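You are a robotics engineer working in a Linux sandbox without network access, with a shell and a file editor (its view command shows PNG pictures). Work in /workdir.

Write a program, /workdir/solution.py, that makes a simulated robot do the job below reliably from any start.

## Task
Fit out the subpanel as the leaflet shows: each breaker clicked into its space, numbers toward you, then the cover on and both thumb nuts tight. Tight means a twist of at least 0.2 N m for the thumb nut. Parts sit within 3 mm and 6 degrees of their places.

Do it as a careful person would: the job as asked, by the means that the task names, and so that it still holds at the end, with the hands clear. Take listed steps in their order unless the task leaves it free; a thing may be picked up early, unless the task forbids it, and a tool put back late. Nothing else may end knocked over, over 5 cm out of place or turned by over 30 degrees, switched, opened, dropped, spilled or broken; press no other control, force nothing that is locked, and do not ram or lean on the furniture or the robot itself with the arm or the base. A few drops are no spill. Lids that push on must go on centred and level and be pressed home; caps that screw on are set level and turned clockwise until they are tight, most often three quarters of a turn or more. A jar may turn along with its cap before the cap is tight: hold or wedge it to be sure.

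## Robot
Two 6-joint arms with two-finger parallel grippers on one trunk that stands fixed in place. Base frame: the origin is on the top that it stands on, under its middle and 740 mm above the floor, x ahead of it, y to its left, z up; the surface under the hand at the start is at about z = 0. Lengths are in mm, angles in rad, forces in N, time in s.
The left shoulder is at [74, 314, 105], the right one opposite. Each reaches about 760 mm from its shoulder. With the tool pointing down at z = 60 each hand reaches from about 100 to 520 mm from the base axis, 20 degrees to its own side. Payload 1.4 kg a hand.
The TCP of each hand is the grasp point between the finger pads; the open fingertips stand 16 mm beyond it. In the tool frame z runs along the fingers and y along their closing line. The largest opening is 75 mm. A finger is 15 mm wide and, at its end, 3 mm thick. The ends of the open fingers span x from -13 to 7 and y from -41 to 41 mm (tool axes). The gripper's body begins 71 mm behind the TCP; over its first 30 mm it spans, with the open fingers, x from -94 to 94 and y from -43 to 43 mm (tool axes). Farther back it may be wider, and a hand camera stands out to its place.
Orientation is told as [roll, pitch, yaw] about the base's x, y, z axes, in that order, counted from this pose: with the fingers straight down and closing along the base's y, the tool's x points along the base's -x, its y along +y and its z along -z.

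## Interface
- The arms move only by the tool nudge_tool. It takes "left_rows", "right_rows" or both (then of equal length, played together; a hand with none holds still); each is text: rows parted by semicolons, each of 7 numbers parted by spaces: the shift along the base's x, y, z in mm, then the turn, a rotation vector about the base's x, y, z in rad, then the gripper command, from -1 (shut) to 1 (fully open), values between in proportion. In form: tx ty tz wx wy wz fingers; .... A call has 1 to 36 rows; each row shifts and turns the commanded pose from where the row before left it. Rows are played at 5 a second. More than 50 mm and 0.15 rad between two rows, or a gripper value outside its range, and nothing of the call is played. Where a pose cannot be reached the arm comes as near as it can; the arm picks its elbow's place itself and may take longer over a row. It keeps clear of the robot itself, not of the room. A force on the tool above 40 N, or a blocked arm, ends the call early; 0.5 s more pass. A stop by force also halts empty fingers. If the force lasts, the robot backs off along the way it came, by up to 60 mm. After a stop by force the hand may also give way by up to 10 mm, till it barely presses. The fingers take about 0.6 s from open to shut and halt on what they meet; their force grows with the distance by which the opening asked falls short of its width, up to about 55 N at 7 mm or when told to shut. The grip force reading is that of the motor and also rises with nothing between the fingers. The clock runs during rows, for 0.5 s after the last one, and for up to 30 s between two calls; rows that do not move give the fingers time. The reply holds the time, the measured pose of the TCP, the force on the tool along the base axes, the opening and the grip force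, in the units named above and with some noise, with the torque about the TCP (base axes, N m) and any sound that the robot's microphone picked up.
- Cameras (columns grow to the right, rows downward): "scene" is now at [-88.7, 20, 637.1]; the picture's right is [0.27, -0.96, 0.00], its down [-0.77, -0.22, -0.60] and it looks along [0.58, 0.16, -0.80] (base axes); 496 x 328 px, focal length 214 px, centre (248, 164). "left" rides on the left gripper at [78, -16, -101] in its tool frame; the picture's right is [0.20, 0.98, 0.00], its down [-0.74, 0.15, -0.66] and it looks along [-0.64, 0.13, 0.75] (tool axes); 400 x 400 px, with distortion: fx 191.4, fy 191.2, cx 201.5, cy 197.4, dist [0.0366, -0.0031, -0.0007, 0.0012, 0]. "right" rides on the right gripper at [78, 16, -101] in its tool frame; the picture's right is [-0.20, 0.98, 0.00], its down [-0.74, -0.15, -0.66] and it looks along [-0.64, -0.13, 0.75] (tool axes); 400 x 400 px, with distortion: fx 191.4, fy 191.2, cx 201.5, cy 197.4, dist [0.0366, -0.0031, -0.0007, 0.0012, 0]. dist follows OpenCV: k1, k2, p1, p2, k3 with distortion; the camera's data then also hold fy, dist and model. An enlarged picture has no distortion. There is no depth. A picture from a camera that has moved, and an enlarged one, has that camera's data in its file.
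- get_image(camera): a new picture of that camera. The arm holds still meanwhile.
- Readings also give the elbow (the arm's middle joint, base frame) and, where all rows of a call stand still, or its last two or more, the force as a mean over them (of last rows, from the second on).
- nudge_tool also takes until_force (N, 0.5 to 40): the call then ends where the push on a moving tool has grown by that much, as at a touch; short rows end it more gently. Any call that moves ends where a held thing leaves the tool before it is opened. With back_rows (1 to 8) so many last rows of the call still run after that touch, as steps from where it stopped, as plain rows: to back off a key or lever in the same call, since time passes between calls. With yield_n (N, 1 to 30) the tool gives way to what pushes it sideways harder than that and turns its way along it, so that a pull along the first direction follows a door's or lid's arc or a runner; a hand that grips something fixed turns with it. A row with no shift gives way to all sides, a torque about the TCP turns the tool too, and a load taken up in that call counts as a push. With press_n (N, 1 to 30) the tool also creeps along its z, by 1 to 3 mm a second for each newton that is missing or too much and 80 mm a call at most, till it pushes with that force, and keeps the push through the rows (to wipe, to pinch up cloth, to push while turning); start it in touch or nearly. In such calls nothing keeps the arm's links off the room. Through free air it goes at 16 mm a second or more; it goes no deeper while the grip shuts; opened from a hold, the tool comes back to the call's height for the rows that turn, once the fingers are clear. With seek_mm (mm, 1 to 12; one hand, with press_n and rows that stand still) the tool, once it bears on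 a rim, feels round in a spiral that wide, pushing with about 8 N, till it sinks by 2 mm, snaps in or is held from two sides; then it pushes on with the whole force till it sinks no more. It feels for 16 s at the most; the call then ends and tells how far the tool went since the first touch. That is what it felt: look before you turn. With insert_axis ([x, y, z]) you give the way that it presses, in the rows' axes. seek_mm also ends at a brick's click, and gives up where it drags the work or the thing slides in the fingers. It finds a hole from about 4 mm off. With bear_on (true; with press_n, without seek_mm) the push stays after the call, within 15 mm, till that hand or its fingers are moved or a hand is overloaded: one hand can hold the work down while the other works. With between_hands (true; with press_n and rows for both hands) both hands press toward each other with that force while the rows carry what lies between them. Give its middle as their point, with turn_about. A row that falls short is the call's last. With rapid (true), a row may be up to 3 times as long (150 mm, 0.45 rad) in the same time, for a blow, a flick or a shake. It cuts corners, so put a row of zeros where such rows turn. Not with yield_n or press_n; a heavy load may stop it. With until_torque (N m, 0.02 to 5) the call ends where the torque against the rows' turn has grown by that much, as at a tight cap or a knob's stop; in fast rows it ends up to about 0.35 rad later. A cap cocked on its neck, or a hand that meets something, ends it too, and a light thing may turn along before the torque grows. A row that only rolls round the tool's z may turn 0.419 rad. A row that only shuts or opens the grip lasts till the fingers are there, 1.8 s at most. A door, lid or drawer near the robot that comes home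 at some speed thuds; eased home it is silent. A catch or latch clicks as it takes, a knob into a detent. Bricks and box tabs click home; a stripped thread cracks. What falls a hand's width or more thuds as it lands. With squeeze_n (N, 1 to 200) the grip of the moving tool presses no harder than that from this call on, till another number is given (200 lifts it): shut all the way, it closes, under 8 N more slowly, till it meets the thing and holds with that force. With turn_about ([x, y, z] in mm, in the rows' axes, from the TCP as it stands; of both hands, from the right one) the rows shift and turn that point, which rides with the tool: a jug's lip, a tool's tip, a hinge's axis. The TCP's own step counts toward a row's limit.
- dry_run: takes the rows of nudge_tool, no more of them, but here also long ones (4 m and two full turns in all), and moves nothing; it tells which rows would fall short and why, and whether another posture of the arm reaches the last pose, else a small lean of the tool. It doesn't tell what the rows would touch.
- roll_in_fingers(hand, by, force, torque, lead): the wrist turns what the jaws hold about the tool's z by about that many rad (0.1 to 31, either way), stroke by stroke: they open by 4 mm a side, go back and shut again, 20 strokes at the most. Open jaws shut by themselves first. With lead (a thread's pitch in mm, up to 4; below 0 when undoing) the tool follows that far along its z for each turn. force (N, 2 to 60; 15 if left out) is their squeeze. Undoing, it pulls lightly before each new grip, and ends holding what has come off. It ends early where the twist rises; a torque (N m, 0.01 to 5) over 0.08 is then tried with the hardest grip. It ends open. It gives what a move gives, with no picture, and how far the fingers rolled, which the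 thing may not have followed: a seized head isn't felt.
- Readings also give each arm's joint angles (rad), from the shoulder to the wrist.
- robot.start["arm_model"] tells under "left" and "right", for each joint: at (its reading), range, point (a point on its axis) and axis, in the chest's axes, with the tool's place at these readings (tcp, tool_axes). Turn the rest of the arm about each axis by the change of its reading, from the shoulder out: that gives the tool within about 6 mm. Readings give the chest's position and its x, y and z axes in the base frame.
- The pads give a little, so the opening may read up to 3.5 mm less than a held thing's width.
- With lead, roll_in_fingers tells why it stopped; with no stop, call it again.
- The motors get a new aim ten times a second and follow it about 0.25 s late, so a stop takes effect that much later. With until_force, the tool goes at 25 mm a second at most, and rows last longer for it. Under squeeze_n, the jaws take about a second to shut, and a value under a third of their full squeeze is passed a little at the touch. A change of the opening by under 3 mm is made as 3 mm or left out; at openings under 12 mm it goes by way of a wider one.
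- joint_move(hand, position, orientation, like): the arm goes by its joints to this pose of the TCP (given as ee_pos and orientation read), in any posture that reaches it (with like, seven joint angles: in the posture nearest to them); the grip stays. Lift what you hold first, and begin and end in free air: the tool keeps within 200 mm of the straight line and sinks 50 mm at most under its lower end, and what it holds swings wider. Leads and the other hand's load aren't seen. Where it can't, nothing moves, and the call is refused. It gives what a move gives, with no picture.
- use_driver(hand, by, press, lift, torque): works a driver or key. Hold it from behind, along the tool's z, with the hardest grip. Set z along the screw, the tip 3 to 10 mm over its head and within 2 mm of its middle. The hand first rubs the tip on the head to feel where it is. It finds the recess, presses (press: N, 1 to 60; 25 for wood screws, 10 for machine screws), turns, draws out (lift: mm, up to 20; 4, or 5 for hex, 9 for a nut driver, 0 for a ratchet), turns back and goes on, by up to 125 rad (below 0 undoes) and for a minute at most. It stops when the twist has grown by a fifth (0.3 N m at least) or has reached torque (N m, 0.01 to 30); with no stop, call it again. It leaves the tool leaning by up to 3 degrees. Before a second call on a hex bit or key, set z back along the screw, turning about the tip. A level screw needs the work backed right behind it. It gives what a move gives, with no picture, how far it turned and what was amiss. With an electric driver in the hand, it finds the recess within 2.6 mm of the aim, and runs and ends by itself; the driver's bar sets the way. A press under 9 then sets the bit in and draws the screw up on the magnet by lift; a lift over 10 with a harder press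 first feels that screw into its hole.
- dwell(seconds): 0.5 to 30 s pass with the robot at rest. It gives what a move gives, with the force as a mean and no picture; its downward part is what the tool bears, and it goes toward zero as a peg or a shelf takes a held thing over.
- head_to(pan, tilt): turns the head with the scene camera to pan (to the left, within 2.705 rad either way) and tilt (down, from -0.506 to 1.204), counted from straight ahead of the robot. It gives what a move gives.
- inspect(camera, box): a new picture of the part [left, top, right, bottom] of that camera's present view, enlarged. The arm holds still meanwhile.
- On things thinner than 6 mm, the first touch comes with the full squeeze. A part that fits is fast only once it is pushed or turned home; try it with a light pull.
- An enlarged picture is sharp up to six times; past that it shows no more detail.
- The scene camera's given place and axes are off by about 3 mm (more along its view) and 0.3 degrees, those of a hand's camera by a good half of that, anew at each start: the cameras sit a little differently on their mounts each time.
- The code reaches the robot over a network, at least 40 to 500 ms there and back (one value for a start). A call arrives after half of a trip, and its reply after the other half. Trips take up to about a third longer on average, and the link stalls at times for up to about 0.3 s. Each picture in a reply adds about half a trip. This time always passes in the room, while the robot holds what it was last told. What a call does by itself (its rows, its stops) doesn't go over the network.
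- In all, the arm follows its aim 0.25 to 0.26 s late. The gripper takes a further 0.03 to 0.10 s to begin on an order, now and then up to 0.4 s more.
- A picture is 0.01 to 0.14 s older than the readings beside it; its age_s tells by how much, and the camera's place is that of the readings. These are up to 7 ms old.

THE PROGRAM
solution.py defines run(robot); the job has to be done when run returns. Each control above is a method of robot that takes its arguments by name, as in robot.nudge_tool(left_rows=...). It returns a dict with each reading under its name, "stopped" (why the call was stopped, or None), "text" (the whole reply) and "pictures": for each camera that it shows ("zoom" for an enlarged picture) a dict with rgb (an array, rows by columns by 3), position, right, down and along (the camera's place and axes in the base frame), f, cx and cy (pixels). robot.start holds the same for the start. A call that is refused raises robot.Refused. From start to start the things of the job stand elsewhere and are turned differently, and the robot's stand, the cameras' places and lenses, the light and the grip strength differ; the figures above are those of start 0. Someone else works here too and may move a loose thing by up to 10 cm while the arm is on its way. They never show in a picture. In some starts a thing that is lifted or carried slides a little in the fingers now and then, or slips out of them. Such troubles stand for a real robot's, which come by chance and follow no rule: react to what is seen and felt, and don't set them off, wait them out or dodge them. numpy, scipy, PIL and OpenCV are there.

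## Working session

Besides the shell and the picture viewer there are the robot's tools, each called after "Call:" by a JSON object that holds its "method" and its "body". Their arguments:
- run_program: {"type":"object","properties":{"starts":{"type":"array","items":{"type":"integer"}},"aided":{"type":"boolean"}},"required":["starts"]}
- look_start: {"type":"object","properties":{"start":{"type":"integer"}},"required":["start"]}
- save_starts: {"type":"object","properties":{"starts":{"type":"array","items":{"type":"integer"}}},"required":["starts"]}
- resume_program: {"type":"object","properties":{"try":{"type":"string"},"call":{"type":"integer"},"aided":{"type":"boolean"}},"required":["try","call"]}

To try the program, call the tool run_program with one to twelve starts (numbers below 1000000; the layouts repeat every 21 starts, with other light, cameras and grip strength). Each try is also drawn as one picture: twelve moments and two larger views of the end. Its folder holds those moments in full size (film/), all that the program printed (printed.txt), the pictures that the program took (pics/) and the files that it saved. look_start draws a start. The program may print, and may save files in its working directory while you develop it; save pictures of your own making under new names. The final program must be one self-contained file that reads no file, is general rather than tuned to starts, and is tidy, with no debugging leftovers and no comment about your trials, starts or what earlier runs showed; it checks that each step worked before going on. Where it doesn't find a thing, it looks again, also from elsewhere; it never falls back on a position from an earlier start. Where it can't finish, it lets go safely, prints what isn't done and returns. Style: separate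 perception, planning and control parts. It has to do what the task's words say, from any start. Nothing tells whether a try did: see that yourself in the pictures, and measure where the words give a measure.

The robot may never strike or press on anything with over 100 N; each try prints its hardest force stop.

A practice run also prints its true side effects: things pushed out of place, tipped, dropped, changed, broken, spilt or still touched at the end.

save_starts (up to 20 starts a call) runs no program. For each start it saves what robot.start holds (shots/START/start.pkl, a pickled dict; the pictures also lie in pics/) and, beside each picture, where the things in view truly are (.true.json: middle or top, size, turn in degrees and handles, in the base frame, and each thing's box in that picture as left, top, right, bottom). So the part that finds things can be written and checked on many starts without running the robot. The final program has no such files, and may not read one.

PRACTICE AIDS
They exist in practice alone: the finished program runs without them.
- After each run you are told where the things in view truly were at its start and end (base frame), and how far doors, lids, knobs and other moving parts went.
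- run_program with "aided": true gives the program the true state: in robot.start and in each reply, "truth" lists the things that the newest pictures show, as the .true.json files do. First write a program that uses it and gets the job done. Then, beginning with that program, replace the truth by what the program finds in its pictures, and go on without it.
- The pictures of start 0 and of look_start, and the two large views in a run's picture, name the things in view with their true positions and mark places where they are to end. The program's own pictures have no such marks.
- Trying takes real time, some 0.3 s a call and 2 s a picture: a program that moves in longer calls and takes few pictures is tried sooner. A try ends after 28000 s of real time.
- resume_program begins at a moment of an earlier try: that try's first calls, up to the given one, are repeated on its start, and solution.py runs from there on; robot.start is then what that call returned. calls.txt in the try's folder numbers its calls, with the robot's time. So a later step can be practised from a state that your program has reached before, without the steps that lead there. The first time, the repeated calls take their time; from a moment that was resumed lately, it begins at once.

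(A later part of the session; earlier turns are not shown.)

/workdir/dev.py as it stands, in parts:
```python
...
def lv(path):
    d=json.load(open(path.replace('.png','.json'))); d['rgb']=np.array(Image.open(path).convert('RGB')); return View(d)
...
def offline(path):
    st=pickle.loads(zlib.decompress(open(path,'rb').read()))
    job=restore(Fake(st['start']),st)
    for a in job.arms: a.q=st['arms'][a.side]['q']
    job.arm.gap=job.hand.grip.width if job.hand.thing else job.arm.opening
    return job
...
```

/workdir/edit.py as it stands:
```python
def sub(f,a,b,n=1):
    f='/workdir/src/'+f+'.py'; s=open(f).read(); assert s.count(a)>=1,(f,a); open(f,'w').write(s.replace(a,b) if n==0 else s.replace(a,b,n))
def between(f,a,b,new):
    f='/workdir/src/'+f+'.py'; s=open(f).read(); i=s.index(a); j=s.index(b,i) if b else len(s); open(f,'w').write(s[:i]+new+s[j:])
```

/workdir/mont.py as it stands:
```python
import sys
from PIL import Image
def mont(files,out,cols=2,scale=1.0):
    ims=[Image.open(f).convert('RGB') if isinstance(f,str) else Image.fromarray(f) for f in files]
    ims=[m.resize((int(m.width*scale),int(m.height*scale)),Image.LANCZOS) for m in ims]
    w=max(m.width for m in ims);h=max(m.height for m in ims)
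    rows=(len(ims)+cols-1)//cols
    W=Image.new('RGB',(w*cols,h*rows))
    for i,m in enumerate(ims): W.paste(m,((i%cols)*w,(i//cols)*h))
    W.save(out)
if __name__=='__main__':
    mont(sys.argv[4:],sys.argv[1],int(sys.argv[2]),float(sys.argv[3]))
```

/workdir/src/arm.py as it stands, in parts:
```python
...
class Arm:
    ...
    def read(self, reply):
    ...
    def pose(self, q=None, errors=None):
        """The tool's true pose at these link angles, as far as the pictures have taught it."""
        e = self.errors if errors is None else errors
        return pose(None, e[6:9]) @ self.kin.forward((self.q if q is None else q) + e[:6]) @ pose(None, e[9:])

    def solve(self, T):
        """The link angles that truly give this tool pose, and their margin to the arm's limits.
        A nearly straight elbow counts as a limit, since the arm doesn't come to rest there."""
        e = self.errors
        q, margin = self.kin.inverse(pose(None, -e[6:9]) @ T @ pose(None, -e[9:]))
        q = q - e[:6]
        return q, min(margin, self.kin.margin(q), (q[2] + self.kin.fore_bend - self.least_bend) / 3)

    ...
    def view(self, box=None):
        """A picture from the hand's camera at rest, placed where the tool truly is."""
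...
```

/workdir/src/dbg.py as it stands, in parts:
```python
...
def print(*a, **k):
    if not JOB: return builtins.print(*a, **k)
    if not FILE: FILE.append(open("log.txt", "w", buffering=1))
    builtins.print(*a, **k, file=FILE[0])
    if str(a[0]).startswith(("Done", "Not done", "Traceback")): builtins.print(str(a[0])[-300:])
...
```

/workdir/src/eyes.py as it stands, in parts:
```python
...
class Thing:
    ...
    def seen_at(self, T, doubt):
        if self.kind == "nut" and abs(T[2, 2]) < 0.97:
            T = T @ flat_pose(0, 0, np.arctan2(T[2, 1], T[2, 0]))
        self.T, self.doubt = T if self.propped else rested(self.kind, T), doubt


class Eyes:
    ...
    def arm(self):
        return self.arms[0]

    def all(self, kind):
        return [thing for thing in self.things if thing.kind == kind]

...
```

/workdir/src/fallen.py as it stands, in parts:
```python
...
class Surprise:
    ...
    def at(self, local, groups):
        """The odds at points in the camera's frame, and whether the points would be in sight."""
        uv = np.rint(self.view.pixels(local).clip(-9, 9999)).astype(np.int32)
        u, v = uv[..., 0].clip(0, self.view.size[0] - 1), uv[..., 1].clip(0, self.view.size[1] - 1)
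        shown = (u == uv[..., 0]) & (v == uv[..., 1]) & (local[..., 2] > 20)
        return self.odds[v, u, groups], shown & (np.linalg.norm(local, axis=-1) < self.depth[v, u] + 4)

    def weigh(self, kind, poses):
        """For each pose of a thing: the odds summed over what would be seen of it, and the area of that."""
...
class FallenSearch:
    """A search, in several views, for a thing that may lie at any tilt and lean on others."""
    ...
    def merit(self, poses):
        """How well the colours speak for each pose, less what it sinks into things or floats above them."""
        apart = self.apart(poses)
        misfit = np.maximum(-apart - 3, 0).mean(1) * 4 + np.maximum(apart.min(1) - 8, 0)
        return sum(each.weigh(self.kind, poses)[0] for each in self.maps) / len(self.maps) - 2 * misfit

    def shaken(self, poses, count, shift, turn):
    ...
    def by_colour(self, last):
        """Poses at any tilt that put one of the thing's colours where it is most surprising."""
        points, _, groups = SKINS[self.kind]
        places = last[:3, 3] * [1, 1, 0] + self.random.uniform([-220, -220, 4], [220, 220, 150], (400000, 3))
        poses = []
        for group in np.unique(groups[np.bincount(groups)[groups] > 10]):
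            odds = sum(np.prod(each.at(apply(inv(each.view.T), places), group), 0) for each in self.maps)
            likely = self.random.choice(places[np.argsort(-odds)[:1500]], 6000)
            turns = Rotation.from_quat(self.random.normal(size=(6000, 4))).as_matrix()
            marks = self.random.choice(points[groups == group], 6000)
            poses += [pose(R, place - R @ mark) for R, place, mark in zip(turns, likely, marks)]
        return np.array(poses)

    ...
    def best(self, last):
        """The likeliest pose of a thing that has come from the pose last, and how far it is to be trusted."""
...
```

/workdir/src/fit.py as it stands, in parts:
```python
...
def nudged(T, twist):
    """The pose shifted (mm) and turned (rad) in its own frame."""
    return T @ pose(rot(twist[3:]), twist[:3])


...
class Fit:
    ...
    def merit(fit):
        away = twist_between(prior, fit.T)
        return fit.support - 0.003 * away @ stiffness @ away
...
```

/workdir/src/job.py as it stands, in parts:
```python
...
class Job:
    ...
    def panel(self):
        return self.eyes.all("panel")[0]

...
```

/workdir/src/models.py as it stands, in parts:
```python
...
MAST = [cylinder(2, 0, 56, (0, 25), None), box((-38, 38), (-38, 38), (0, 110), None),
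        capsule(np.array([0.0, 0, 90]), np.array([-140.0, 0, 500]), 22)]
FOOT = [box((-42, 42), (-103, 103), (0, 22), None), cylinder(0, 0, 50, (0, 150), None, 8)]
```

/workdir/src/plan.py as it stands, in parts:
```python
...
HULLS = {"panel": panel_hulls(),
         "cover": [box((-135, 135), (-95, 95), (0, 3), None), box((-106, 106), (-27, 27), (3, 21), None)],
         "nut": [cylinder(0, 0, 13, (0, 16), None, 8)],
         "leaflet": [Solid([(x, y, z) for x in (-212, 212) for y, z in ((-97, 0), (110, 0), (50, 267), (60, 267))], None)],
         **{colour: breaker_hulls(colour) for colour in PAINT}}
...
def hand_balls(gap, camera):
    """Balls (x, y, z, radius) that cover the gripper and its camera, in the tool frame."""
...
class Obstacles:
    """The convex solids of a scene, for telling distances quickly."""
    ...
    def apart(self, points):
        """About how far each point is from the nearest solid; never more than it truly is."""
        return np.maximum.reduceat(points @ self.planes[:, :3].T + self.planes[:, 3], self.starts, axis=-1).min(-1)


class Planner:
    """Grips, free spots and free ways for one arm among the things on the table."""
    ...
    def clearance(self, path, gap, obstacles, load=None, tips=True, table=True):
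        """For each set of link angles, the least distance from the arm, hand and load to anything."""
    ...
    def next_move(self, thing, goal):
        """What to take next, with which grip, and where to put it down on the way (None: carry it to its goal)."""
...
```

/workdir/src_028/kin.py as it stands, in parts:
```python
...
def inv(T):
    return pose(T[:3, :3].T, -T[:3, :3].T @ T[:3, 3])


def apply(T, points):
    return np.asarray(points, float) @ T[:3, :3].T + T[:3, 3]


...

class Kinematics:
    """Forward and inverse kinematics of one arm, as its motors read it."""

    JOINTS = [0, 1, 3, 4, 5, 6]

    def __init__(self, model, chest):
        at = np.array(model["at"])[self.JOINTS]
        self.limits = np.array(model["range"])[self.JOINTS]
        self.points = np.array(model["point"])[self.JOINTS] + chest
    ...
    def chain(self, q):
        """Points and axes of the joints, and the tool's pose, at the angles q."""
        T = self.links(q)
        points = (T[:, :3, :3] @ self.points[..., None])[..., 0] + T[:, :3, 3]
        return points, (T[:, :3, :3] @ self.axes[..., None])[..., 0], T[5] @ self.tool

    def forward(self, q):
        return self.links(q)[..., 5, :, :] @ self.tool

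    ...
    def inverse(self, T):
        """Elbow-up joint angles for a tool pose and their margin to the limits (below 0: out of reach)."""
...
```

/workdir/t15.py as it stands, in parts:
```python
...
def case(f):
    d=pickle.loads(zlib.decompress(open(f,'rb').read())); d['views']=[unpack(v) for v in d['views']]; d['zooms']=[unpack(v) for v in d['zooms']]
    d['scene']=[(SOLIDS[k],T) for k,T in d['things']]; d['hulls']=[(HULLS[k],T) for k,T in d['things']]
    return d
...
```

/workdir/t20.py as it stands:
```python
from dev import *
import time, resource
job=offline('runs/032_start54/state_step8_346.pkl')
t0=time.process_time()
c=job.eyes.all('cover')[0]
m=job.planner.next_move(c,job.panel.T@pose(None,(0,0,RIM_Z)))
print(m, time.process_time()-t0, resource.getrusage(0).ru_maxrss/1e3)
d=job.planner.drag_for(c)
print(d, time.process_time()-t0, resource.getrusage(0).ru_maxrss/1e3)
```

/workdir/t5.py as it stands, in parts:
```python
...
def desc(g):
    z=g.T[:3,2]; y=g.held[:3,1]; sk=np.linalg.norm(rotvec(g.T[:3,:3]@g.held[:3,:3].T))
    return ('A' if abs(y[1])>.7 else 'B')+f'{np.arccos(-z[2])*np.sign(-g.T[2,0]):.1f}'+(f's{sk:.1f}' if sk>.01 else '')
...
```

```bash
cd /workdir
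python3 - <<'E'
from edit import *
sub('plan','''        return np.maximum.reduceat(points @ self.planes[:, :3].T + self.planes[:, 3], self.starts, axis=-1).min(-1)
''','''        def nearest(some):
            return np.maximum.reduceat(some @ self.planes[:, :3].T + self.planes[:, 3], self.starts, axis=1).min(1)
        return in_parts(nearest, points.reshape(-1, 3), 500).reshape(points.shape[:-1])
''')
sub('kin','''class Kinematics:''','''def in_parts(function, items, size):
    """A function of many items, worked out for so many at a time to spare memory."""
    return np.concatenate([function(items[first:first + size]) for first in range(0, len(items), size)])


class Kinematics:''')
sub('fallen','''        apart = self.apart(poses)
        misfit = np.maximum(-apart - 3, 0).mean(1) * 4 + np.maximum(apart.min(1) - 8, 0)
        return sum(each.weigh(self.kind, poses)[0] for each in self.maps) / len(self.maps) - 2 * misfit
''','''        def merit(some):
            apart = self.apart(some)
            misfit = np.maximum(-apart - 3, 0).mean(1) * 4 + np.maximum(apart.min(1) - 8, 0)
            return sum(each.weigh(self.kind, some)[0] for each in self.maps) / len(self.maps) - 2 * misfit
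        return in_parts(merit, poses, 300)
''')
sub('fallen','''            odds = sum(np.prod(each.at(apply(inv(each.view.T), places), group), 0) for each in self.maps)
''','''            odds = sum(in_parts(lambda some: np.prod(each.at(apply(inv(each.view.T), some), group), 0), places, 20000)
                       for each in self.maps)
''')
E
cat src/find.py; python3 t20.py; cat > t21.py <<'E'
from t15 import *
import resource
print(resource.getrusage(0).ru_maxrss/1e3)
for f in sys.argv[1:]:
    d=case(f); t0=time.process_time()
    T,w=FallenSearch(d['views'],d['kind'],d['scene'],d['hulls']).best(d['last'])
    print(f,round(w,2),time.process_time()-t0,resource.getrusage(0).ru_maxrss/1e3)
E
python3 t21.py runs/032_start53/seek_536_nut.pkl runs/032_start62/seek_625_nut.pkl runs/032_start62/seek_444_cover.pkl
```

```text
from itertools import islice
PALETTE = {"wood": (0.433, 0.328, 0.018, 75), "floor": (0.415, 0.345, 0.015, 110), "black": (0.35, 0.328, 0.035, 24),
           "steel": (0.338, 0.332, 0.018, 130), "paper": (0.355, 0.337, 0.016, 160), "red": (0.61, 0.21, 0.07, 65),
           "green": (0.25, 0.46, 0.055, 60), "blue": (0.21, 0.295, 0.06, 70), "yellow": (0.475, 0.372, 0.035, 110),
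           "brass": (0.42, 0.362, 0.02, 175), "copper": (0.52, 0.28, 0.04, 75)}
CLUES = {"panel": (("steel", "black", "copper"), 45, 50),
         "cover": (("steel", "paper"), 3, 45), "nut": (("yellow", "brass"), 13, 7), "white": (("steel", "paper"), 56, 10),
         **{colour: ((colour,), 56, 10) for colour in ("red", "green", "blue")}, "yellow": (("yellow", "brass"), 56, 10)}
GROUPS = [("black",), ("steel", "paper"), ("red", "copper"), ("green",), ("blue",), ("yellow", "brass"), ("wood", "floor")]
LARGE = ("panel", "cover")
CELL = 4.0
GRID = np.stack(np.meshgrid(np.arange(-200, 1050, CELL), np.arange(-950, 950, CELL), indexing="ij"), -1)
WITHIN_REACH = np.hypot(np.maximum(GRID[..., 0] - 60, -4 * (GRID[..., 0] - 60)), np.abs(GRID[..., 1]) - 300) < 880


def shades(rgb):
    """For each pixel, the chance that it is of each colour of the palette (red and green share, spread, brightness)."""
    rgb = np.asarray(rgb, np.float32) + 8
    total = rgb.sum(-1)
    red, green, light = rgb[..., 0] / total, rgb[..., 1] / total, np.log(total / 3)
    chances = {name: np.exp(-0.5 * (((red - r) ** 2 + 3 * (green - g) ** 2) / width ** 2
                                    + ((light - np.log(level + 8)) / 0.45) ** 2)) / width + 1e-12
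               for name, (r, g, width, level) in PALETTE.items()}
    whole = sum(chances.values())
    return {name: (chance / whole).astype(np.float32) for name, chance in chances.items()}


def grouped(chances):
    """The chances of the palette's colours, summed over those that are hard to tell apart."""
    return np.stack([sum(chances[name] for name in group) for group in GROUPS], -1)


def silhouettes(view, scene):
    """A mask of the pixels that the solids of a scene cover."""
    mask = np.zeros(view.rgb.shape[:2], np.uint8)
    for solids, T in scene:
        for solid in solids:
            local = apply(inv(view.T) @ T, solid.vertices)
            if local[:, 2].max() > 5:
                corners = view.pixels(np.maximum(local, [-np.inf, -np.inf, 5])).clip(-5000, 5000)
                cv2.fillConvexPoly(mask, cv2.convexHull(corners.round().astype(np.int32)), 1)
    return cv2.dilate(mask, np.ones((3, 3), np.uint8)).astype(np.float32)


def from_above(view, image, z):
    """A picture's values on the level plane at height z, as a map over the grid."""
    local = apply(inv(view.T), np.dstack([GRID, np.full(GRID.shape[:2], z)]))
    uv = np.where(local[..., 2:] > 0.35 * np.linalg.norm(local, axis=2, keepdims=True), view.pixels(local), -99)
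    return cv2.remap(image, *uv.astype(np.float32).transpose(2, 0, 1), cv2.INTER_LINEAR)


def candidates(views, kind, scene, area):
    """Places (x, y) where the colours suggest a thing of this kind, the likeliest first, each with its best view."""
    names, z, size = CLUES[kind]
    maps = []
    for view in views:
        free = 1 - silhouettes(view, scene + view.robot) * (1.0 if kind in LARGE else 0.6)
        clue = cv2.GaussianBlur(from_above(view, sum(view.shades[n] for n in names) * free, z), (0, 0), size / CELL)
        if kind not in LARGE:
            beside = ("wood", "floor") if kind == "nut" else ("black",)
            near = cv2.GaussianBlur(from_above(view, sum(view.shades[n] for n in beside), z - 12), (0, 0), 22 / CELL)
            clue *= np.minimum(near / (0.6 if kind == "nut" else 0.2), 1)
        maps.append(clue)
    evidence = np.max(maps, 0) * area
    peaks = np.argwhere((evidence == cv2.dilate(evidence, np.ones((9, 9), np.uint8))) & (evidence > 0.05))
    for i, j in sorted(peaks, key=lambda p: -evidence[tuple(p)]):
        point = np.r_[GRID[i, j], z]
        seeing = [v for v, m in zip(views, maps) if m[i, j] > 0.6 * evidence[i, j]]
        view = min(seeing, key=lambda v: np.abs(v.project(point) / v.size - 0.5).max())
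        offset = point - view.T[:3, 3]
        if cast(view.T[:3, 3], unit(offset)[None], scene + view.robot)[0][0] > np.linalg.norm(offset) + 10:
            yield point[:2], view


def likeness(view, kind, T, others):
    """How well the colours within a thing's outline agree with its own, from 0 to 1."""
    corners = view.project(apply(T, CORNERS[kind]))
    low, high = np.maximum(corners.min(0), 0), np.minimum(corners.max(0), view.size - 1)
    uv = np.stack(np.meshgrid(*np.linspace(low, high, 40).T), -1).reshape(-1, 2)
    rays = unit(view.rays(uv))
    depth, colour = cast(view.T[:3, 3], rays, [(SOLIDS[kind], T)])
    shown = (depth < cast(view.T[:3, 3], rays, others + view.robot)[0]) & np.isfinite(colour[:, 0]) & (low < high).all()
    if shown.sum() < 20:
        return 0.0
    seen, due = grouped(shades(sample(view.blurred(0.7), uv[None, shown])[0])), grouped(shades(colour[shown] * 0.8)) > 0.5
    seen[:, 1:] += seen[:, :1] * (kind in LARGE)
    return float(min((seen[due[:, k], k].mean() for k in range(len(GROUPS) - 1) if due[:, k].mean() > 0.12), default=0.0))


def resting(shift, turn, rest=np.eye(4)):
    """The covariance of a thing that rests on the table, known to so many mm and degrees."""
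    return carried(spread([shift, shift, 0.8], [0.3, 0.3, turn]), rest)


def examine(view, kind, xy, others, tries=3):
    """The best fit, at any turn, of a thing that stands near a place."""
    random, size = np.random.default_rng(0), CLUES[kind][2]
    turns = [0.0] if kind == "nut" else np.radians(np.arange(0, 360, 30))
    finds = []
    for turn in turns:
        T = flat_pose(*xy, turn)
        outline = Outline(view, SOLIDS[kind], T, others + view.robot, border=-10)
        if len(outline) > 7:
            steps = random.uniform(-1, 1, (3000 if kind in LARGE else 400, 3)) * [1.8 * size, 1.8 * size, 0.3]
            poses = np.tile(np.eye(4), (len(steps), 1, 1))
            poses[:, :3, :3], poses[:, :2, 3] = rot((turn + steps[:, 2:]) * UP), xy + steps[:, :2]
            score = outline.scores(poses, T, 2.5 if kind in LARGE else 1.5, most=90)
            finds.append((score.max(), poses[score.argmax()]))

    def fitted(T, reach):
        return settle([view], SOLIDS[kind], T, T, resting(size, 15), lambda _: others, reach)

    fits = [fitted(T, 5.0) for _, T in sorted(finds, key=lambda find: -find[0])[:tries]]
    if fits and kind != "nut":
        fits.append(fitted(max(fits, key=lambda fit: fit.support).T @ flat_pose(0, 0, np.pi), 4.0))
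    return max(fits, key=lambda fit: fit.support, default=None)


def overlaps(T, scene):
    """Whether the place T on the table is taken by something in the scene."""
    points = [(*T[:2, 3], z) for z in (1.5, 8)]
    return any((np.c_[apply(inv(S), points), [1, 1]] @ solid.planes.T < 0).all(1).any() for solids, S in scene for solid in solids)


def find(views, kind, scene, area):
    """The pose of a thing of this kind that stands within an area of the grid and isn't in the scene yet, or None."""
    best, merit = None, 0.0
    for xy, view in islice(candidates(views, kind, scene, area), 8):
        others = scene + [(TABLE, np.eye(4))]
        fit = examine(view, kind, xy, others)
        if fit is not None and fit.count > (60 if kind in LARGE else 9) and not overlaps(fit.T, scene):
            alike = likeness(view, kind, fit.T, others)
            LOG.append((kind, xy, fit.T[:3, 3], fit.T[2, :3], round(fit.support, 2), fit.count, round(alike, 2)))  #D
            if fit.support > 0.5 and alike > 0.3 and fit.support + alike / 2 > merit:
                best, merit = level(fit.T), fit.support + alike / 2
        if merit > 0.95:
            break
    return best


def find_leaflet(views, panel, scene):
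    """The pose, behind the panel, in which the leaflet's sheet best covers what looks like paper, or None."""
    u, v = np.meshgrid(np.linspace(-1.25, 1.25, 11), np.linspace(-0.25, 1.25, 10))
    points = np.stack([211 * u, 149 * v - 95, 265 * v], -1).reshape(-1, 3)
    inside = ((np.abs(u) < 0.9) & (np.abs(v - 0.5) < 0.45)).ravel()
    outside = ((np.abs(u) > 1.1) | (np.abs(v - 0.5) > 0.55)).ravel()
    maps = [cv2.GaussianBlur((2 * (view.shades["paper"] + view.shades["steel"]) + view.shades["black"] - 0.8)
                             * (1 - silhouettes(view, scene + view.robot)), (0, 0), 1.5) for view in views]

    def scores(places):
        at = apply(panel, points @ rot(places[:, 2:] * UP).transpose(0, 2, 1) + places[:, None] * [1, 1, 0])
        seen = sum(cv2.remap(image, *view.project(at).astype(np.float32).transpose(2, 0, 1), cv2.INTER_LINEAR)
                   for view, image in zip(views, maps))
        return seen[:, inside].mean(1) - 0.4 * seen[:, outside].mean(1)

    random, fits = np.random.default_rng(0), []
    others = scene + [(TABLE, np.eye(4))]
    for turn in (-0.5, 0.0, 0.5):
        low, high = np.array([-400, 180, turn - 0.3]), np.array([400, 550, turn + 0.3])
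        places = random.uniform(low, high, (5000, 3))
        for step in (30, 15, 7):
            places = np.repeat(places[np.argsort(-scores(places))[:40]], 40, 0)
            places = np.clip(places + random.normal(size=places.shape) * [step, step, step / 200], low, high)
        T = panel @ flat_pose(*places[scores(places).argmax()])
        facing = sorted(views, key=lambda view: -unit(T[:3, 3] - view.T[:3, 3]) @ view.T[:3, 2])
        if scores(places).max() > 0.15 * len(views):
            fits.append(locate(facing, SOLIDS["leaflet"], T, resting(12, 3), lambda _: others, 2))
            print("leaflet", T[:2, 3], round(np.degrees(yaw_of(T))), round(scores(places).max(), 2), round(fits[-1].support, 2), fits[-1].count)  #D
    return level(max(fits, key=lambda fit: fit.support).T) if fits else None


def table_outline(views, anchors):
    """The convex area of the table: what has its colour and adjoins the points that are known to lie on it."""
    cells = ((np.array(anchors) - GRID[0, 0]) / CELL).astype(np.int32)[:, ::-1]
    known = cv2.fillConvexPoly(np.zeros(GRID.shape[:2], np.uint8), cv2.convexHull(cells), 1) > 0
    alike = np.zeros(known.shape, np.uint8)
    for view in views:
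        rgb = from_above(view, view.blurred(1.3), 0) + 1
        hue = (rgb[..., 1] - rgb[..., 2]) / np.maximum(rgb[..., 0] - rgb[..., 2], 1)
        wooden = from_above(view, view.shades["wood"] + view.shades["floor"], 0) > 0.8
        if (wooden & known).sum() > 500:
            alike |= wooden & (hue < np.median(hue[wooden & known]) + 0.05)
    alike = cv2.morphologyEx(alike, cv2.MORPH_OPEN, np.ones((13, 13), np.uint8))
    labels = cv2.connectedComponents(alike)[1]
    near = cv2.distanceTransform((~known).astype(np.uint8), cv2.DIST_L2, 3) * CELL < 220
    return ConvexHull(GRID[known | near & np.isin(labels, labels[known & (labels > 0)])]).equations
None 0.01458272100000002 184.196
(array([[  0.4,  -0.8,   0.4, 659.2],
       [ -0.9,  -0.4,   0.1, 441.8],
       [  0.1,  -0.4,  -0.9,  20.2],
       [  0. ,   0. ,   0. ,   1. ]]), array([-162.6,  162.6,    0. ])) 4.387144942 184.196
104.308
fallen nut [194.9 131.8   5.6] [ -4.  -1. 100.] 187 0.66 0.67 303 [74, 74, 71, 72, 71, -10, 75, 77, 80, 71]
runs/032_start53/seek_536_nut.pkl 0.8 9.35252964 200.248
fallen nut [267.4 -56.9  19.8] [ 71. -31.  62.] 168 0.78 0.74 203 [89, 87, 78, 80, 77, 71, 91, 88, 82, 91, 79, 68, 69]
runs/032_start62/seek_625_nut.pkl 0.91 9.774184791 224.372
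fallen cover [453.4 432.5  12. ] [  1.  -0. 100.] 1247 0.71 0.68 319 [84, 84, 84, 84, 84, 63]
runs/032_start62/seek_444_cover.pkl 0.84 7.630388799999999 246.664
```

```bash
cd /workdir && for s in 56 59 42 45 51 52 61 62 53 54; do echo "#### $s"; grep -B3 -A1 "^Trouble\|^gone" runs/032_start$s/log.txt | cut -c1-150 | grep -v "^--\|^===\|turned"; grep "^fallen" runs/032_start$s/log.txt | cut -c1-150; done
```

```text
#### 56
move white A0.3 None 
grasp white [ 1.4  3.4 -4.9] [0.8 1.  6.8]
grasp white [ 1.4  3.4 -4.9] [1.3 0.8 6. ]
Trouble with the white breaker in space 5: the fingers came down on something.
move yellow A0.2 None 
grasp yellow [-0.1  1.4 -4.2] [-0.9  1.2  7. ]
grasp yellow [-0.1  1.4 -4.2] [-1.1  1.1  6.8]
Trouble with the yellow breaker in space 7: the fingers came down on something.
move yellow A-0.0 None 
grasp yellow [ 0.2  0.8 -4.3] [-0.3  0.4  5.8]
grasp yellow [ 0.2  0.8 -4.2] [-0.6  1.5  7.1]
Trouble with the yellow breaker in space 7: the fingers came down on something.
move blue A0.2 None 
grasp blue [ 0.5  1.1 -4.2] [-0.2  0.6  6.8]
grasp blue [ 0.5  1.2 -4.1] [-0.7  1.5  8.2]
Trouble with the blue breaker in space 8: the fingers came down on something.
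fallen green [ 336.6 -172.9   24.9] [47. 28. 84.] 224 0.19 0.07 -94 [0, 0, 0, 0, 0, 1, 3, -2, -2]
fallen green [ 160.5 -140.7   36.2] [  2.  -4. 100.] 401 0.02 0.02 -210 [-12, -13, -12, -13]
fallen green [ 288.5 -363.2   71.9] [ 86. -28.  43.] 9 0.59 0.59 3 [0, 0, 0, 0, 0, -11, 0, -5, 0]
fallen green [ 252.9 -445.3   34.3] [  2.   0. 100.] 344 0.87 0.83 112 [36, 43, 33, 100, 99, 42, 62, 48, 0, 100, 100, 62]
fallen green [ 253.  -445.5   34.1] [  2.  -1. 100.] 385 0.81 0.79 128 [93, 94, 94, 49, 49, 67, 94, 93, 93, 67]
#### 59
#### 42
in hand 0.81 0.73 330 [-0.   0.1  1.2  0.1 -0.2 -0.2]
  off [ 0.7  0.1 -1.2] [-0.2 -0.1 -0. ]
   REPLY {'stopped': 'stopped in row 8 (left hand): the held thing left the tool', 'heard': 'thud'}
Trouble with the yellow breaker in space 7: it slipped out of the fingers.
move yellow B-1.0 [433.8 391.3  38. ] 
grasp yellow [-0.3 -0.3  1.7] [7.6 0.  0.9]
gap 0.0
Trouble with the yellow breaker in space 7: the grip missed.
move yellow B1.0 [416. 422.   0.] 
look yellow 0.29 0.09 343 False [-0.5  0.6 -1.1  0.7  0.2 -0.2]
Trouble with the yellow breaker in space 7: the yellow is no longer where it was.
fallen yellow [515.4 412.3  37. ] [  -1. -100.   -0.] 155 0.81 0.80 74 [94, 85, 94, 85, -6, 93, 94, 85]
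fallen yellow [515.8 413.1  37.1] [  -1. -100.    0.] 240 0.82 0.78 98 [95, 95, 91, 95, 94, 94, 91]
fallen yellow [508.9 417.1  13. ] [100.  -0.   2.] 215 0.75 0.72 121 [86, 88, 69, 86, 70, 35, 86, 86, 70]
#### 45
#### 51
move green A0.3 [248. -26.   0.] 
   REPLY {'left hand out of reach, approached as far as the arm can': "row 4 (row 4: the arm would meet the robot's body; short by 6.0 mm and 0.0 rad)
Trouble with the green breaker in space 1: the arm was stopped.
move green B-0.0 [248. -26.   0.] 
look green 0.14 0.08 433 False [-7.7 14.   0.6  0.2 -0.1  2. ]
Trouble with the green breaker in space 1: the green is no longer where it was.
lifted 43.5 [-0.1  0.4 -4.3] lag [  6.6 -26.8 -20.4  16.2  -9.2  11. ]
in hand 0.82 0.72 368 [-1.3  0.8  0.3  0.1  0.1  0.2]
   REPLY {'stopped': 'stopped in row 4 (left hand): the held thing left the tool'}
Trouble with the blue breaker in space 4: it slipped out of the fingers.
fallen green [134.2  41.3  41.2] [  3.   1. 100.] 275 0.72 0.73 109 [86, 85, 86, 86, 52, 86, 86, 52, -3, 85, 85, 63]
fallen green [137.   41.6  42.9] [  4.   1. 100.] 435 0.62 0.54 110 [74, 74, 48, 56, 45, 59, 73, 73, 71, 59]
fallen blue [159.7 -67.2  37. ] [  2.   1. 100.] 200 0.75 0.66 110 [87, 86, 72, 87, 84, 87, 87, 86, 86, 71]
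#### 52
in hand 0.73 0.55 414 [-0.1 -0.5  0.1 -0.1 -0.3 -0. ]
  off [0.6 0.3 1. ] [ 0.2 -0.3  0. ]
   REPLY {'left hand out of reach, approached as far as the arm can': 'row 2 (row 2: the arm would meet the other arm; short by 24.0 mm and 0.052 rad)
Trouble with the green breaker in space 1: the arm was stopped.
   REPLY {'left hand out of reach, approached as far as the arm can': 'row 2 (row 2: the arm would meet the other arm; short by 4.0 mm and 0.0 rad)'}
Trouble with freeing the hand: the arm was stopped.
   REPLY {'left hand out of reach, approached as far as the arm can': 'row 2 (row 2: the arm would meet the other arm; short by 5.0 mm and 0.0 rad)'}
Trouble with freeing the hand: the arm was stopped.
   REPLY {'left hand out of reach, approached as far as the arm can': 'row 2 (row 2: the arm would meet the other arm; short by 6.0 mm and 0.0 rad)'}
Trouble with freeing the hand: the arm was stopped.
move green A-0.1 None 
   REPLY {'left hand out of reach, approached as far as the arm can': 'row 1 (row 1: the arm would meet the other arm; short by 7.0 mm and 0.035 rad)'
Trouble with the green breaker in space 1: the arm was stopped.
   REPLY {'left hand out of reach, approached as far as the arm can': 'row 2 (row 2: the arm would meet the other arm; short by 6.0 mm and 0.0 rad)'}
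Trouble with freeing the hand: the arm was stopped.
   REPLY {'left hand out of reach, approached as far as the arm can': 'row 1 (row 1: the arm would meet the other arm; short by 5.0 mm and 0.0 rad)'}
Trouble with freeing the hand: the arm was stopped.
   REPLY {'left hand out of reach, approached as far as the arm can': 'row 1 (row 1: the arm would meet the other arm; short by 5.0 mm and 0.0 rad)'}
Trouble with freeing the hand: the arm was stopped.
move green A0.3 [108.  30.   0.] 
   REPLY {'left hand out of reach, approached as far as the arm can': 'row 1 (row 1: the arm would meet the other arm; short by 22.0 mm and 0.087 rad)
Trouble with the green breaker in space 1: the arm was stopped.
   REPLY {'left hand out of reach, approached as far as the arm can': 'row 1 (row 1: the arm would meet the other arm; short by 5.0 mm and 0.0 rad)'}
Trouble with freeing the hand: the arm was stopped.
   REPLY {'left hand out of reach, approached as far as the arm can': 'row 1 (row 1: the arm would meet the other arm; short by 5.0 mm and 0.0 rad)'}
Trouble with freeing the hand: the arm was stopped.
   REPLY {'left hand out of reach, approached as far as the arm can': 'row 1 (row 1: the arm would meet the other arm; short by 5.0 mm and 0.0 rad)'}
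Trouble with freeing the hand: the arm was stopped.
move green B0.2 [108.  30.   0.] 
look green 0.08 0.06 476 False [-4.6 -4.1 -0.8  4.3  0.9  2.5]
Trouble with the green breaker in space 1: the green is no longer where it was.
   REPLY {'left hand out of reach, approached as far as the arm can': "row 14 (row 14: the arm would meet the robot's body; short by 13.0 mm and 0.087
Trouble with freeing the hand: the arm was stopped.
in hand 0.06 0.03 484 [ 2.8  0.7 -0.3  0.3 -1.8 -0.6]
in hand 0.07 0.05 499 [-2.3 -0.1 -2.1 -2.4  1.9 -1.1]
   REPLY {'left hand out of reach, approached as far as the arm can': 'row 9 (row 9: the arm would meet the other arm; short by 6.0 mm and 0.0 rad)'}
Trouble with freeing the hand: the arm was stopped.
   REPLY {'left hand out of reach, approached as far as the arm can': 'row 2 (row 2: the arm would meet the other arm; short by 6.0 mm and 0.0 rad)'}
Trouble with freeing the hand: the arm was stopped.
grasp green [ 0.   0.2 -0. ] [-0.2 -0.3  2.8]
lifted 43.6 [ 0.2  0.3 -5. ] lag [  3.7 -38.7 -16.5   6.8  -2.7   8.4]
in hand 0.84 0.81 328 [ 1.   0.8 -0.4  0.6 -0.3  0.4]
Trouble with the green breaker in space 1: no way for the arm.
in hand 0.81 0.75 334 [-0.  -0.  -0.1 -0.  -0.1 -0.1]
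fallen green [152.6   9.2  26. ] [100.  10.  -0.] 211 0.51 0.45 118 [63, 31, 34, 63, 63, 43, 60, 58, -3, 62, 60, 58]
fallen green [153.2  10.8  31.6] [100.  -1.  -3.] 322 0.56 0.52 108 [68, 63, 44, 69, 66, 45, 67, 68, 64, 63]
#### 61
  hooked [67.6 -4.3 18.7] [ 0.6 -0.6  3.6]
  dragged 236.78369072988104 [5.4 1.1 2.9] 16.994668002913375
look cover 0.22 0.04 299 False [-113.7  -23.9    0.2    0.    -0.   -36.9]
Trouble with the cover: the cover isn't where it was drawn to.
fallen cover [719.8 480.1  12.5] [  0.   0. 100.] 1095 0.69 0.67 234 [82, 33, 33, 82, -7, 82, 82, 61]
fallen cover [720.8 481.2  13.7] [ -1.  -1. 100.] 1251 0.69 0.69 239 [83, 83, 83, 83, 83, 62]
#### 62
move cover A0.2 None 
grasp cover [1.  0.3 0.7] [0.1 0.8 2.5]
   REPLY {'stopped': 'stopped in row 9 (left hand): the held thing left the tool'}
Trouble with the cover: it slipped out of the fingers.
move nut A0.2 None 
grasp nut [ 0.2 -0.3  1.9] [ 0.5 -0.9  2.8]
   REPLY {'stopped': 'stopped in row 9 (left hand): the held thing left the tool'}
Trouble with the second thumb nut: it slipped out of the fingers.
fallen cover [453.4 432.5  12. ] [  1.  -0. 100.] 1247 0.71 0.68 319 [84, 84, 84, 84, 84, 63]
#### 53
move nut A0.2 None 
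grasp nut [-0.1 -0.   2.3] [0.1 0.4 2.8]
gap 0.0
Trouble with the second thumb nut: the grip missed.
move nut B0.2 None 
look nut 0.02 0.01 186 False [ 4.8 -0.8  0.2 -0.  -0.1  0. ]
Trouble with the second thumb nut: the nut is no longer where it was.
#### 54
move green B0.2 [248. -26.   0.] 
grasp green [-2.5 -3.9 -8.7] [-0.6  0.9 22.7]
grasp green [ -2.1  -3.8 -10.1] [ 1.3 -2.7 20.9]
Trouble with the green breaker in space 1: the fingers came down on something.
```

```bash
cd /workdir && sed -n 15,75p runs/032_start52/log.txt | cut -c1-170; sed -n 14,45p runs/032_start54/log.txt | cut -c1-170; ls runs/032_start52/pics | head -60 | tr '\n' ' '; head -60 runs/032_start52/calls.txt | tail -42 | tr '\n' ';'
```

```text
found nut [183. -47.] 4
found nut [214.  15.] 7
panel 0.79 0.59 485 [-5.4 -4.1 -0.4 -0.2  3.5 -3.8]
panel 0.79 0.72 595 [ 1.8 -0.1 -0.1 -0.2 -0.  -0.1]
=== the green breaker in space 1  t=26
move green B0.2 [ 52. 114.   0.] 
look green 0.8 0.65 335 True [ 5.6  1.7  2.9  0.3 -0.9  0.3]
   turned 0.66
move green B0.2 [108.  30.   0.] 
grasp green [-0.4 -1.2  2.7] [-0.9  1.5  2.3]
lifted 49.6 [-0.2 -0.5 -4.6] lag [  4.2 -11.8 -25.5  16.8  -4.7   9.9]
in hand 0.82 0.77 368 [ 0.7 -0.9  1.   0.6 -0.2  0.1]
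in hand 0.7 0.69 350 [-0.1 -0.  -0.2 -0.  -0.2  0.4]
move green A0.2 None 
look green 0.8 0.68 474 True [-6.  -0.6  2.8  1.   0.1 -0.2]
   turned 0.58
move green A0.2 None 
grasp green [ 0.1  0.2 -1. ] [-0.4 -1.7  5.4]
lifted 43.6 [ 0.8  0.4 -6.2] lag [  2.9 -18.1 -20.   10.6   8.   10.6]
in hand 0.73 0.55 414 [-0.1 -0.5  0.1 -0.1 -0.3 -0. ]
  off [0.6 0.3 1. ] [ 0.2 -0.3  0. ]
   REPLY {'left hand out of reach, approached as far as the arm can': 'row 2 (row 2: the arm would meet the other arm; short by 24.0 mm and 0.052 rad)'}
Trouble with the green breaker in space 1: the arm was stopped.
   REPLY {'left hand out of reach, approached as far as the arm can': 'row 2 (row 2: the arm would meet the other arm; short by 4.0 mm and 0.0 rad)'}
Trouble with freeing the hand: the arm was stopped.
   REPLY {'left hand out of reach, approached as far as the arm can': 'row 2 (row 2: the arm would meet the other arm; short by 5.0 mm and 0.0 rad)'}
Trouble with freeing the hand: the arm was stopped.
   REPLY {'left hand out of reach, approached as far as the arm can': 'row 2 (row 2: the arm would meet the other arm; short by 6.0 mm and 0.0 rad)'}
Trouble with freeing the hand: the arm was stopped.
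=== the green breaker in space 1  t=92
move green A-0.1 None 
   REPLY {'left hand out of reach, approached as far as the arm can': 'row 1 (row 1: the arm would meet the other arm; short by 7.0 mm and 0.035 rad)'}
Trouble with the green breaker in space 1: the arm was stopped.
   REPLY {'left hand out of reach, approached as far as the arm can': 'row 2 (row 2: the arm would meet the other arm; short by 6.0 mm and 0.0 rad)'}
Trouble with freeing the hand: the arm was stopped.
   REPLY {'left hand out of reach, approached as far as the arm can': 'row 1 (row 1: the arm would meet the other arm; short by 5.0 mm and 0.0 rad)'}
Trouble with freeing the hand: the arm was stopped.
   REPLY {'left hand out of reach, approached as far as the arm can': 'row 1 (row 1: the arm would meet the other arm; short by 5.0 mm and 0.0 rad)'}
Trouble with freeing the hand: the arm was stopped.
=== the green breaker in space 1  t=101
move green A0.3 [108.  30.   0.] 
   REPLY {'left hand out of reach, approached as far as the arm can': 'row 1 (row 1: the arm would meet the other arm; short by 22.0 mm and 0.087 rad)'}
Trouble with the green breaker in space 1: the arm was stopped.
   REPLY {'left hand out of reach, approached as far as the arm can': 'row 1 (row 1: the arm would meet the other arm; short by 5.0 mm and 0.0 rad)'}
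Trouble with freeing the hand: the arm was stopped.
   REPLY {'left hand out of reach, approached as far as the arm can': 'row 1 (row 1: the arm would meet the other arm; short by 5.0 mm and 0.0 rad)'}
Trouble with freeing the hand: the arm was stopped.
   REPLY {'left hand out of reach, approached as far as the arm can': 'row 1 (row 1: the arm would meet the other arm; short by 5.0 mm and 0.0 rad)'}
Trouble with freeing the hand: the arm was stopped.
=== the green breaker in space 1  t=110
move green B0.2 [108.  30.   0.] 
look green 0.08 0.06 476 False [-4.6 -4.1 -0.8  4.3  0.9  2.5]
Trouble with the green breaker in space 1: the green is no longer where it was.
   REPLY {'left hand out of reach, approached as far as the arm can': "row 14 (row 14: the arm would meet the robot's body; short by 13.0 mm and 0.087 rad)"}
Trouble with freeing the hand: the arm was stopped.
in hand 0.06 0.03 484 [ 2.8  0.7 -0.3  0.3 -1.8 -0.6]
in hand 0.07 0.05 499 [-2.3 -0.1 -2.1 -2.4  1.9 -1.1]
   REPLY {'left hand out of reach, approached as far as the arm can': 'row 9 (row 9: the arm would meet the other arm; short by 6.0 mm and 0.0 rad)'}
Trouble with freeing the hand: the arm was stopped.
   REPLY {'left hand out of reach, approached as far as the arm can': 'row 2 (row 2: the arm would meet the other arm; short by 6.0 mm and 0.0 rad)'}
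Trouble with freeing the hand: the arm was stopped.
found white [461. 586.] -101
found nut [263.  59.] 23
found nut [42. 85.] 17
panel 0.84 0.65 494 [-8.1  6.9  3.4  4.2  1.4  3. ]
panel 0.85 0.77 590 [ 2.7  3.3  1.   0.8 -0.6 -0.1]
=== the green breaker in space 1  t=23
move green B0.2 [248. -26.   0.] 
look green 0.82 0.75 353 True [16.9 -3.6  6.8 -0.5 -1.7 -0.2]
   turned 0.69
move green B0.2 [248. -26.   0.] 
grasp green [-2.5 -3.9 -8.7] [-0.6  0.9 22.7]
grasp green [ -2.1  -3.8 -10.1] [ 1.3 -2.7 20.9]
Trouble with the green breaker in space 1: the fingers came down on something.
=== the green breaker in space 1  t=43
move green A-0.1 [248. -26.   0.] 
look green 0.81 0.79 557 True [ 0.1 -6.3  4.5 -0.9 -2.2 -0.3]
   turned 0.55
move green A-0.1 [248. -26.   0.] 
grasp green [-1.3 -2.8  1.2] [ 0.6 -2.4  1.5]
lifted 43.6 [ 0.3  0.8 -5.3] lag [  7.1 -14.8 -19.4  22.    5.2  11.5]
in hand 0.9 0.91 423 [ 0.6 -0.1  0.4  0.1 -0.4 -0.1]
in hand 0.86 0.84 423 [ 0.  -0.   0.2  0.  -0.1 -0. ]
move green A0.1 None 
look green 0.85 0.84 523 True [-4.9  5.1  3.2  0.5 -1.6  0.7]
   turned 0.61
move green A0.1 None 
grasp green [-0.3  0.9  0.1] [-1.4  0.2  2.2]
lifted 43.6 [ 0.4  0.2 -4.8] lag [ -3.8 -30.3 -20.2  12.3  -2.4   9.1]
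in hand 0.82 0.8 410 [-0.7 -0.3 -0.8  0.1  0.1  0.1]
  off [1.1 0.3 0.3] [ 0.1  0.3 -0.1]
panel 0.87 0.64 357 [-1.3  1.7  0.1  0.2  0.1 -0. ]
in hand 0.86 0.82 163 [-0.2 -0.3 -0.2 -0.3  0.1  0.1]
000_left.json 000_left.png 000_right.json 000_right.png 000_scene.json 000_scene.png 002_scene.json 002_scene.png 003_zoom.json 003_zoom.png 004_zoom.json 004_zoom.png 005_zoom.json 005_zoom.png 006_zoom.json 006_zoom.png 008_scene.json 008_scene.png 009_zoom.json 009_zoom.png 010_zoom.json 010_zoom.png 011_zoom.json 011_zoom.png 012_zoom.json 012_zoom.png 017_left.json 017_left.png 020_left.json 020_left.png 024_zoom.json 024_zoom.png 025_left.json 025_left.png 035_zoom.json 035_zoom.png 038_zoom.json 038_zoom.png 049_zoom.json 049_zoom.png 050_left.json 050_left.png 061_zoom.json 061_zoom.png 095_zoom.json 095_zoom.png 103_zoom.json 103_zoom.png 116_left.json 116_left.png 118_left.json 118_left.png 121_left.json 121_left.png 123_left.json 123_left.png 125_left.json 125_left.png 126_zoom.json 126_zoom.png 19 28.3 s nudge_tool;20 31.5 s nudge_tool;21 31.8 s inspect;22 32.5 s get_image;23 35.2 s nudge_tool;24 36.6 s nudge_tool;25 38.5 s nudge_tool;26 39.9 s nudge_tool;27 41.5 s nudge_tool;28 42.8 s nudge_tool;29 45.2 s nudge_tool;30 45.5 s inspect;31 51.0 s nudge_tool;32 51.3 s inspect;33 53.4 s nudge_tool;34 54.8 s nudge_tool;35 56.9 s nudge_tool;36 57.9 s nudge_tool;37 59.4 s nudge_tool;38 61.9 s nudge_tool;39 62.9 s nudge_tool;40 67.4 s nudge_tool;41 67.8 s inspect;42 68.5 s get_image;43 70.8 s nudge_tool;44 72.1 s nudge_tool;45 74.1 s nudge_tool;46 75.5 s nudge_tool;47 77.0 s nudge_tool;48 78.9 s nudge_tool;49 81.4 s nudge_tool;50 81.7 s inspect;51 84.4 s nudge_tool;52 85.4 s joint_move;53 86.5 s nudge_tool;54 87.5 s joint_move;55 88.7 s nudge_tool;56 89.7 s joint_move;57 90.8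 s nudge_tool;58 91.8 s joint_move;59 93.0 s nudge_tool;60 93.9 s nudge_tool;
```

```bash
cd /workdir && cat > t22.py <<'E'
from dev import *
job=offline('runs/032_start52/state_step1_18.pkl')
a,b=job.arms
np.set_printoptions(precision=1)
print('idle',b.q,b.kin.chain(b.q)[0],b.pose()[:3,3])
for n in ('049_zoom','050_left','061_zoom','095_zoom'):
    p=f'runs/032_start52/pics/{n}.png'
    v=lv(p)
    if 'left' in n:
        q=a.kin.inverse(v.T@inv(a.camera))[0]
        print(n,q,a.kin.chain(q)[0],a.kin.forward(q)[:3,3], v.T[:3,3], job.planner.clearance(q,44,Obstacles(job.planner.fixed),table=False))
    else: print(n,v.T[:3,3])
E
python3 t22.py; python3 mont.py /tmp/m.png 3 1 runs/032_start52/pics/050_left.png runs/032_start52/film/01*.png runs/032_start52/film/00*.png 2>&1 | tail -2; ls runs/032_start52/film; grep -n "probe_res" *.py | head -3; python3 -c "
import pickle; d=pickle.load(open('probe_res.pkl','rb')); print(type(d),len(d)); print(d[0] if isinstance(d,list) else list(d)[:3])"
```

```text
idle [-1.1 -1.   1.7  1.3  1.5 -0. ] [[  60.  -299.8   64. ]
 [  68.2 -318.   104.9]
 [ -25.  -111.7  240.8]
 [  19.3 -209.6  469. ]
 [  53.7 -285.9  475.1]
 [  61.6 -300.1  424.7]] [ 106.1 -391.8  331.5]
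049_zoom [ 16.8 -37.5 201.6]
050_left [1.4 0.  1.8 1.3 1.8 1.9] [[ 60.  300.2  64. ]
 [ 63.2 280.5 104.9]
 [ 64.3 273.7 368.8]
 [104.3  24.7 363.4]
 [110.3 -12.1 288.3]
 [110.7  28.9 254.8]] [ 97.   17.  117.9] [ 16.8 -37.5 201.7] [36.1]
061_zoom [ 16.6 -31.9 191.6]
095_zoom [ 48.8 117.7 288.1]
00_0s.png
01_51s.png
02_87s.png
03_145s.png
04_255s.png
05_403s.png
06_555s.png
07_760s.png
08_945s.png
09_1168s.png
10_1374s.png
11_1617s.png
<class 'list'> 176
('idle', True, array([1.37540486, 1.06569026, 0.56074995, 1.02541471, 1.68964082,
       0.07395981]), 'the other arm')
```

```bash
cd /workdir && python3 - <<'E'
import re
s=open('dev.py').read()
s=s.replace("    job.arm.gap=job.hand","    tb=job.planner.table; job.planner=job.hand.planner=Planner(*job.arms,job.eyes.things); job.planner.table=tb\n    job.arm.gap=job.hand")
open('dev.py','w').write(s)
E
ls runs/032_start54/pics | sed -n 27,50p | tr '\n' ' '; cat > t22.py <<'E'
from dev import *
job=offline('runs/032_start54/state_step1_18.pkl')
a,b=job.arms; pl=job.planner
np.set_printoptions(precision=3)
print(a.errors)
np.set_printoptions(precision=1)
g=job.eyes.all('green')[0]; print(g.T[:3,3])
g.seen_at(nudged(g.T,np.array([16.9,-3.6,6.8,0,0,0])),3); print(g.T[:3,3])
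m=pl.next_move(g,job.panel.T@pose(None,(-76,0,26))); gr=m[1]; print(desc(gr),gr.T[:3,3],gr.opening)
T=g.T@gr.T; q=a.solve(T)[0]; print(q, T[:3,3], a.kin.forward(q)[:3,3], a.kin.chain(q)[0])
balls=hand_balls(gr.opening,a.camera[:3,3]); P=apply(T,balls[:,:3])
for name,ob in (('mast',Obstacles([(MAST,np.eye(4))])),('foot',Obstacles([(FOOT,pose(None,a.kin.base))])),('caps',Obstacles([pl.fixed[1]])),('own',Obstacles([(HULLS['green'],g.T)]))):
    d=ob.apart(P)-balls[:,3]; i=d.argmin(); print(name,d[i],balls[i],P[i])
E
python3 t22.py; python3 mont.py /tmp/m.png 3 1 $(ls runs/032_start54/pics/0[23]*.png | head -3)
```

```text
017_left.json 017_left.png 020_left.json 020_left.png 024_zoom.json 024_zoom.png 025_left.json 025_left.png 040_zoom.json 040_zoom.png 041_left.json 041_left.png 053_zoom.json 053_zoom.png 056_zoom.json 056_zoom.png 068_zoom.json 068_zoom.png 069_left.json 069_left.png 081_zoom.json 081_zoom.png 084_left.json 084_left.png [ 0.012  0.007  0.005  0.042  0.037 -0.047  8.116 -9.455 -0.921 -1.852 -1.777 -0.565]
[  2.8 182.6   0. ]
[ -9.7 170.6   0. ]
B0.2 [ 0.  -2.8 58.1] 71.4
[ 2.1 -0.5  2.4  1.1  1.7  1.5] [-12.  172.2  58.1] [-31.6 173.9  61.2] [[ 60.  300.1  64.2]
 [ 50.4 282.6 105.1]
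 [113.2 397.8 334.2]
 [ -6.7 177.7 305.6]
 [-28.  138.7 234.6]
 [ -5.9 168.6 197. ]]
mast 41.26724026955432 [-81.  -48.7 -62.   14. ] [ 17.   93.3 133.6]
foot 19.30151207161007 [ 3.  37.7 14.   2.5] [  8.9 203.6  43.8]
caps 19.30151207161007 [ 3.  37.7 14.   2.5] [  8.9 203.6  43.8]
own 9.899999999999977 [-10.   38.7   5.    4. ] [ 18.7 198.1  55. ]
```

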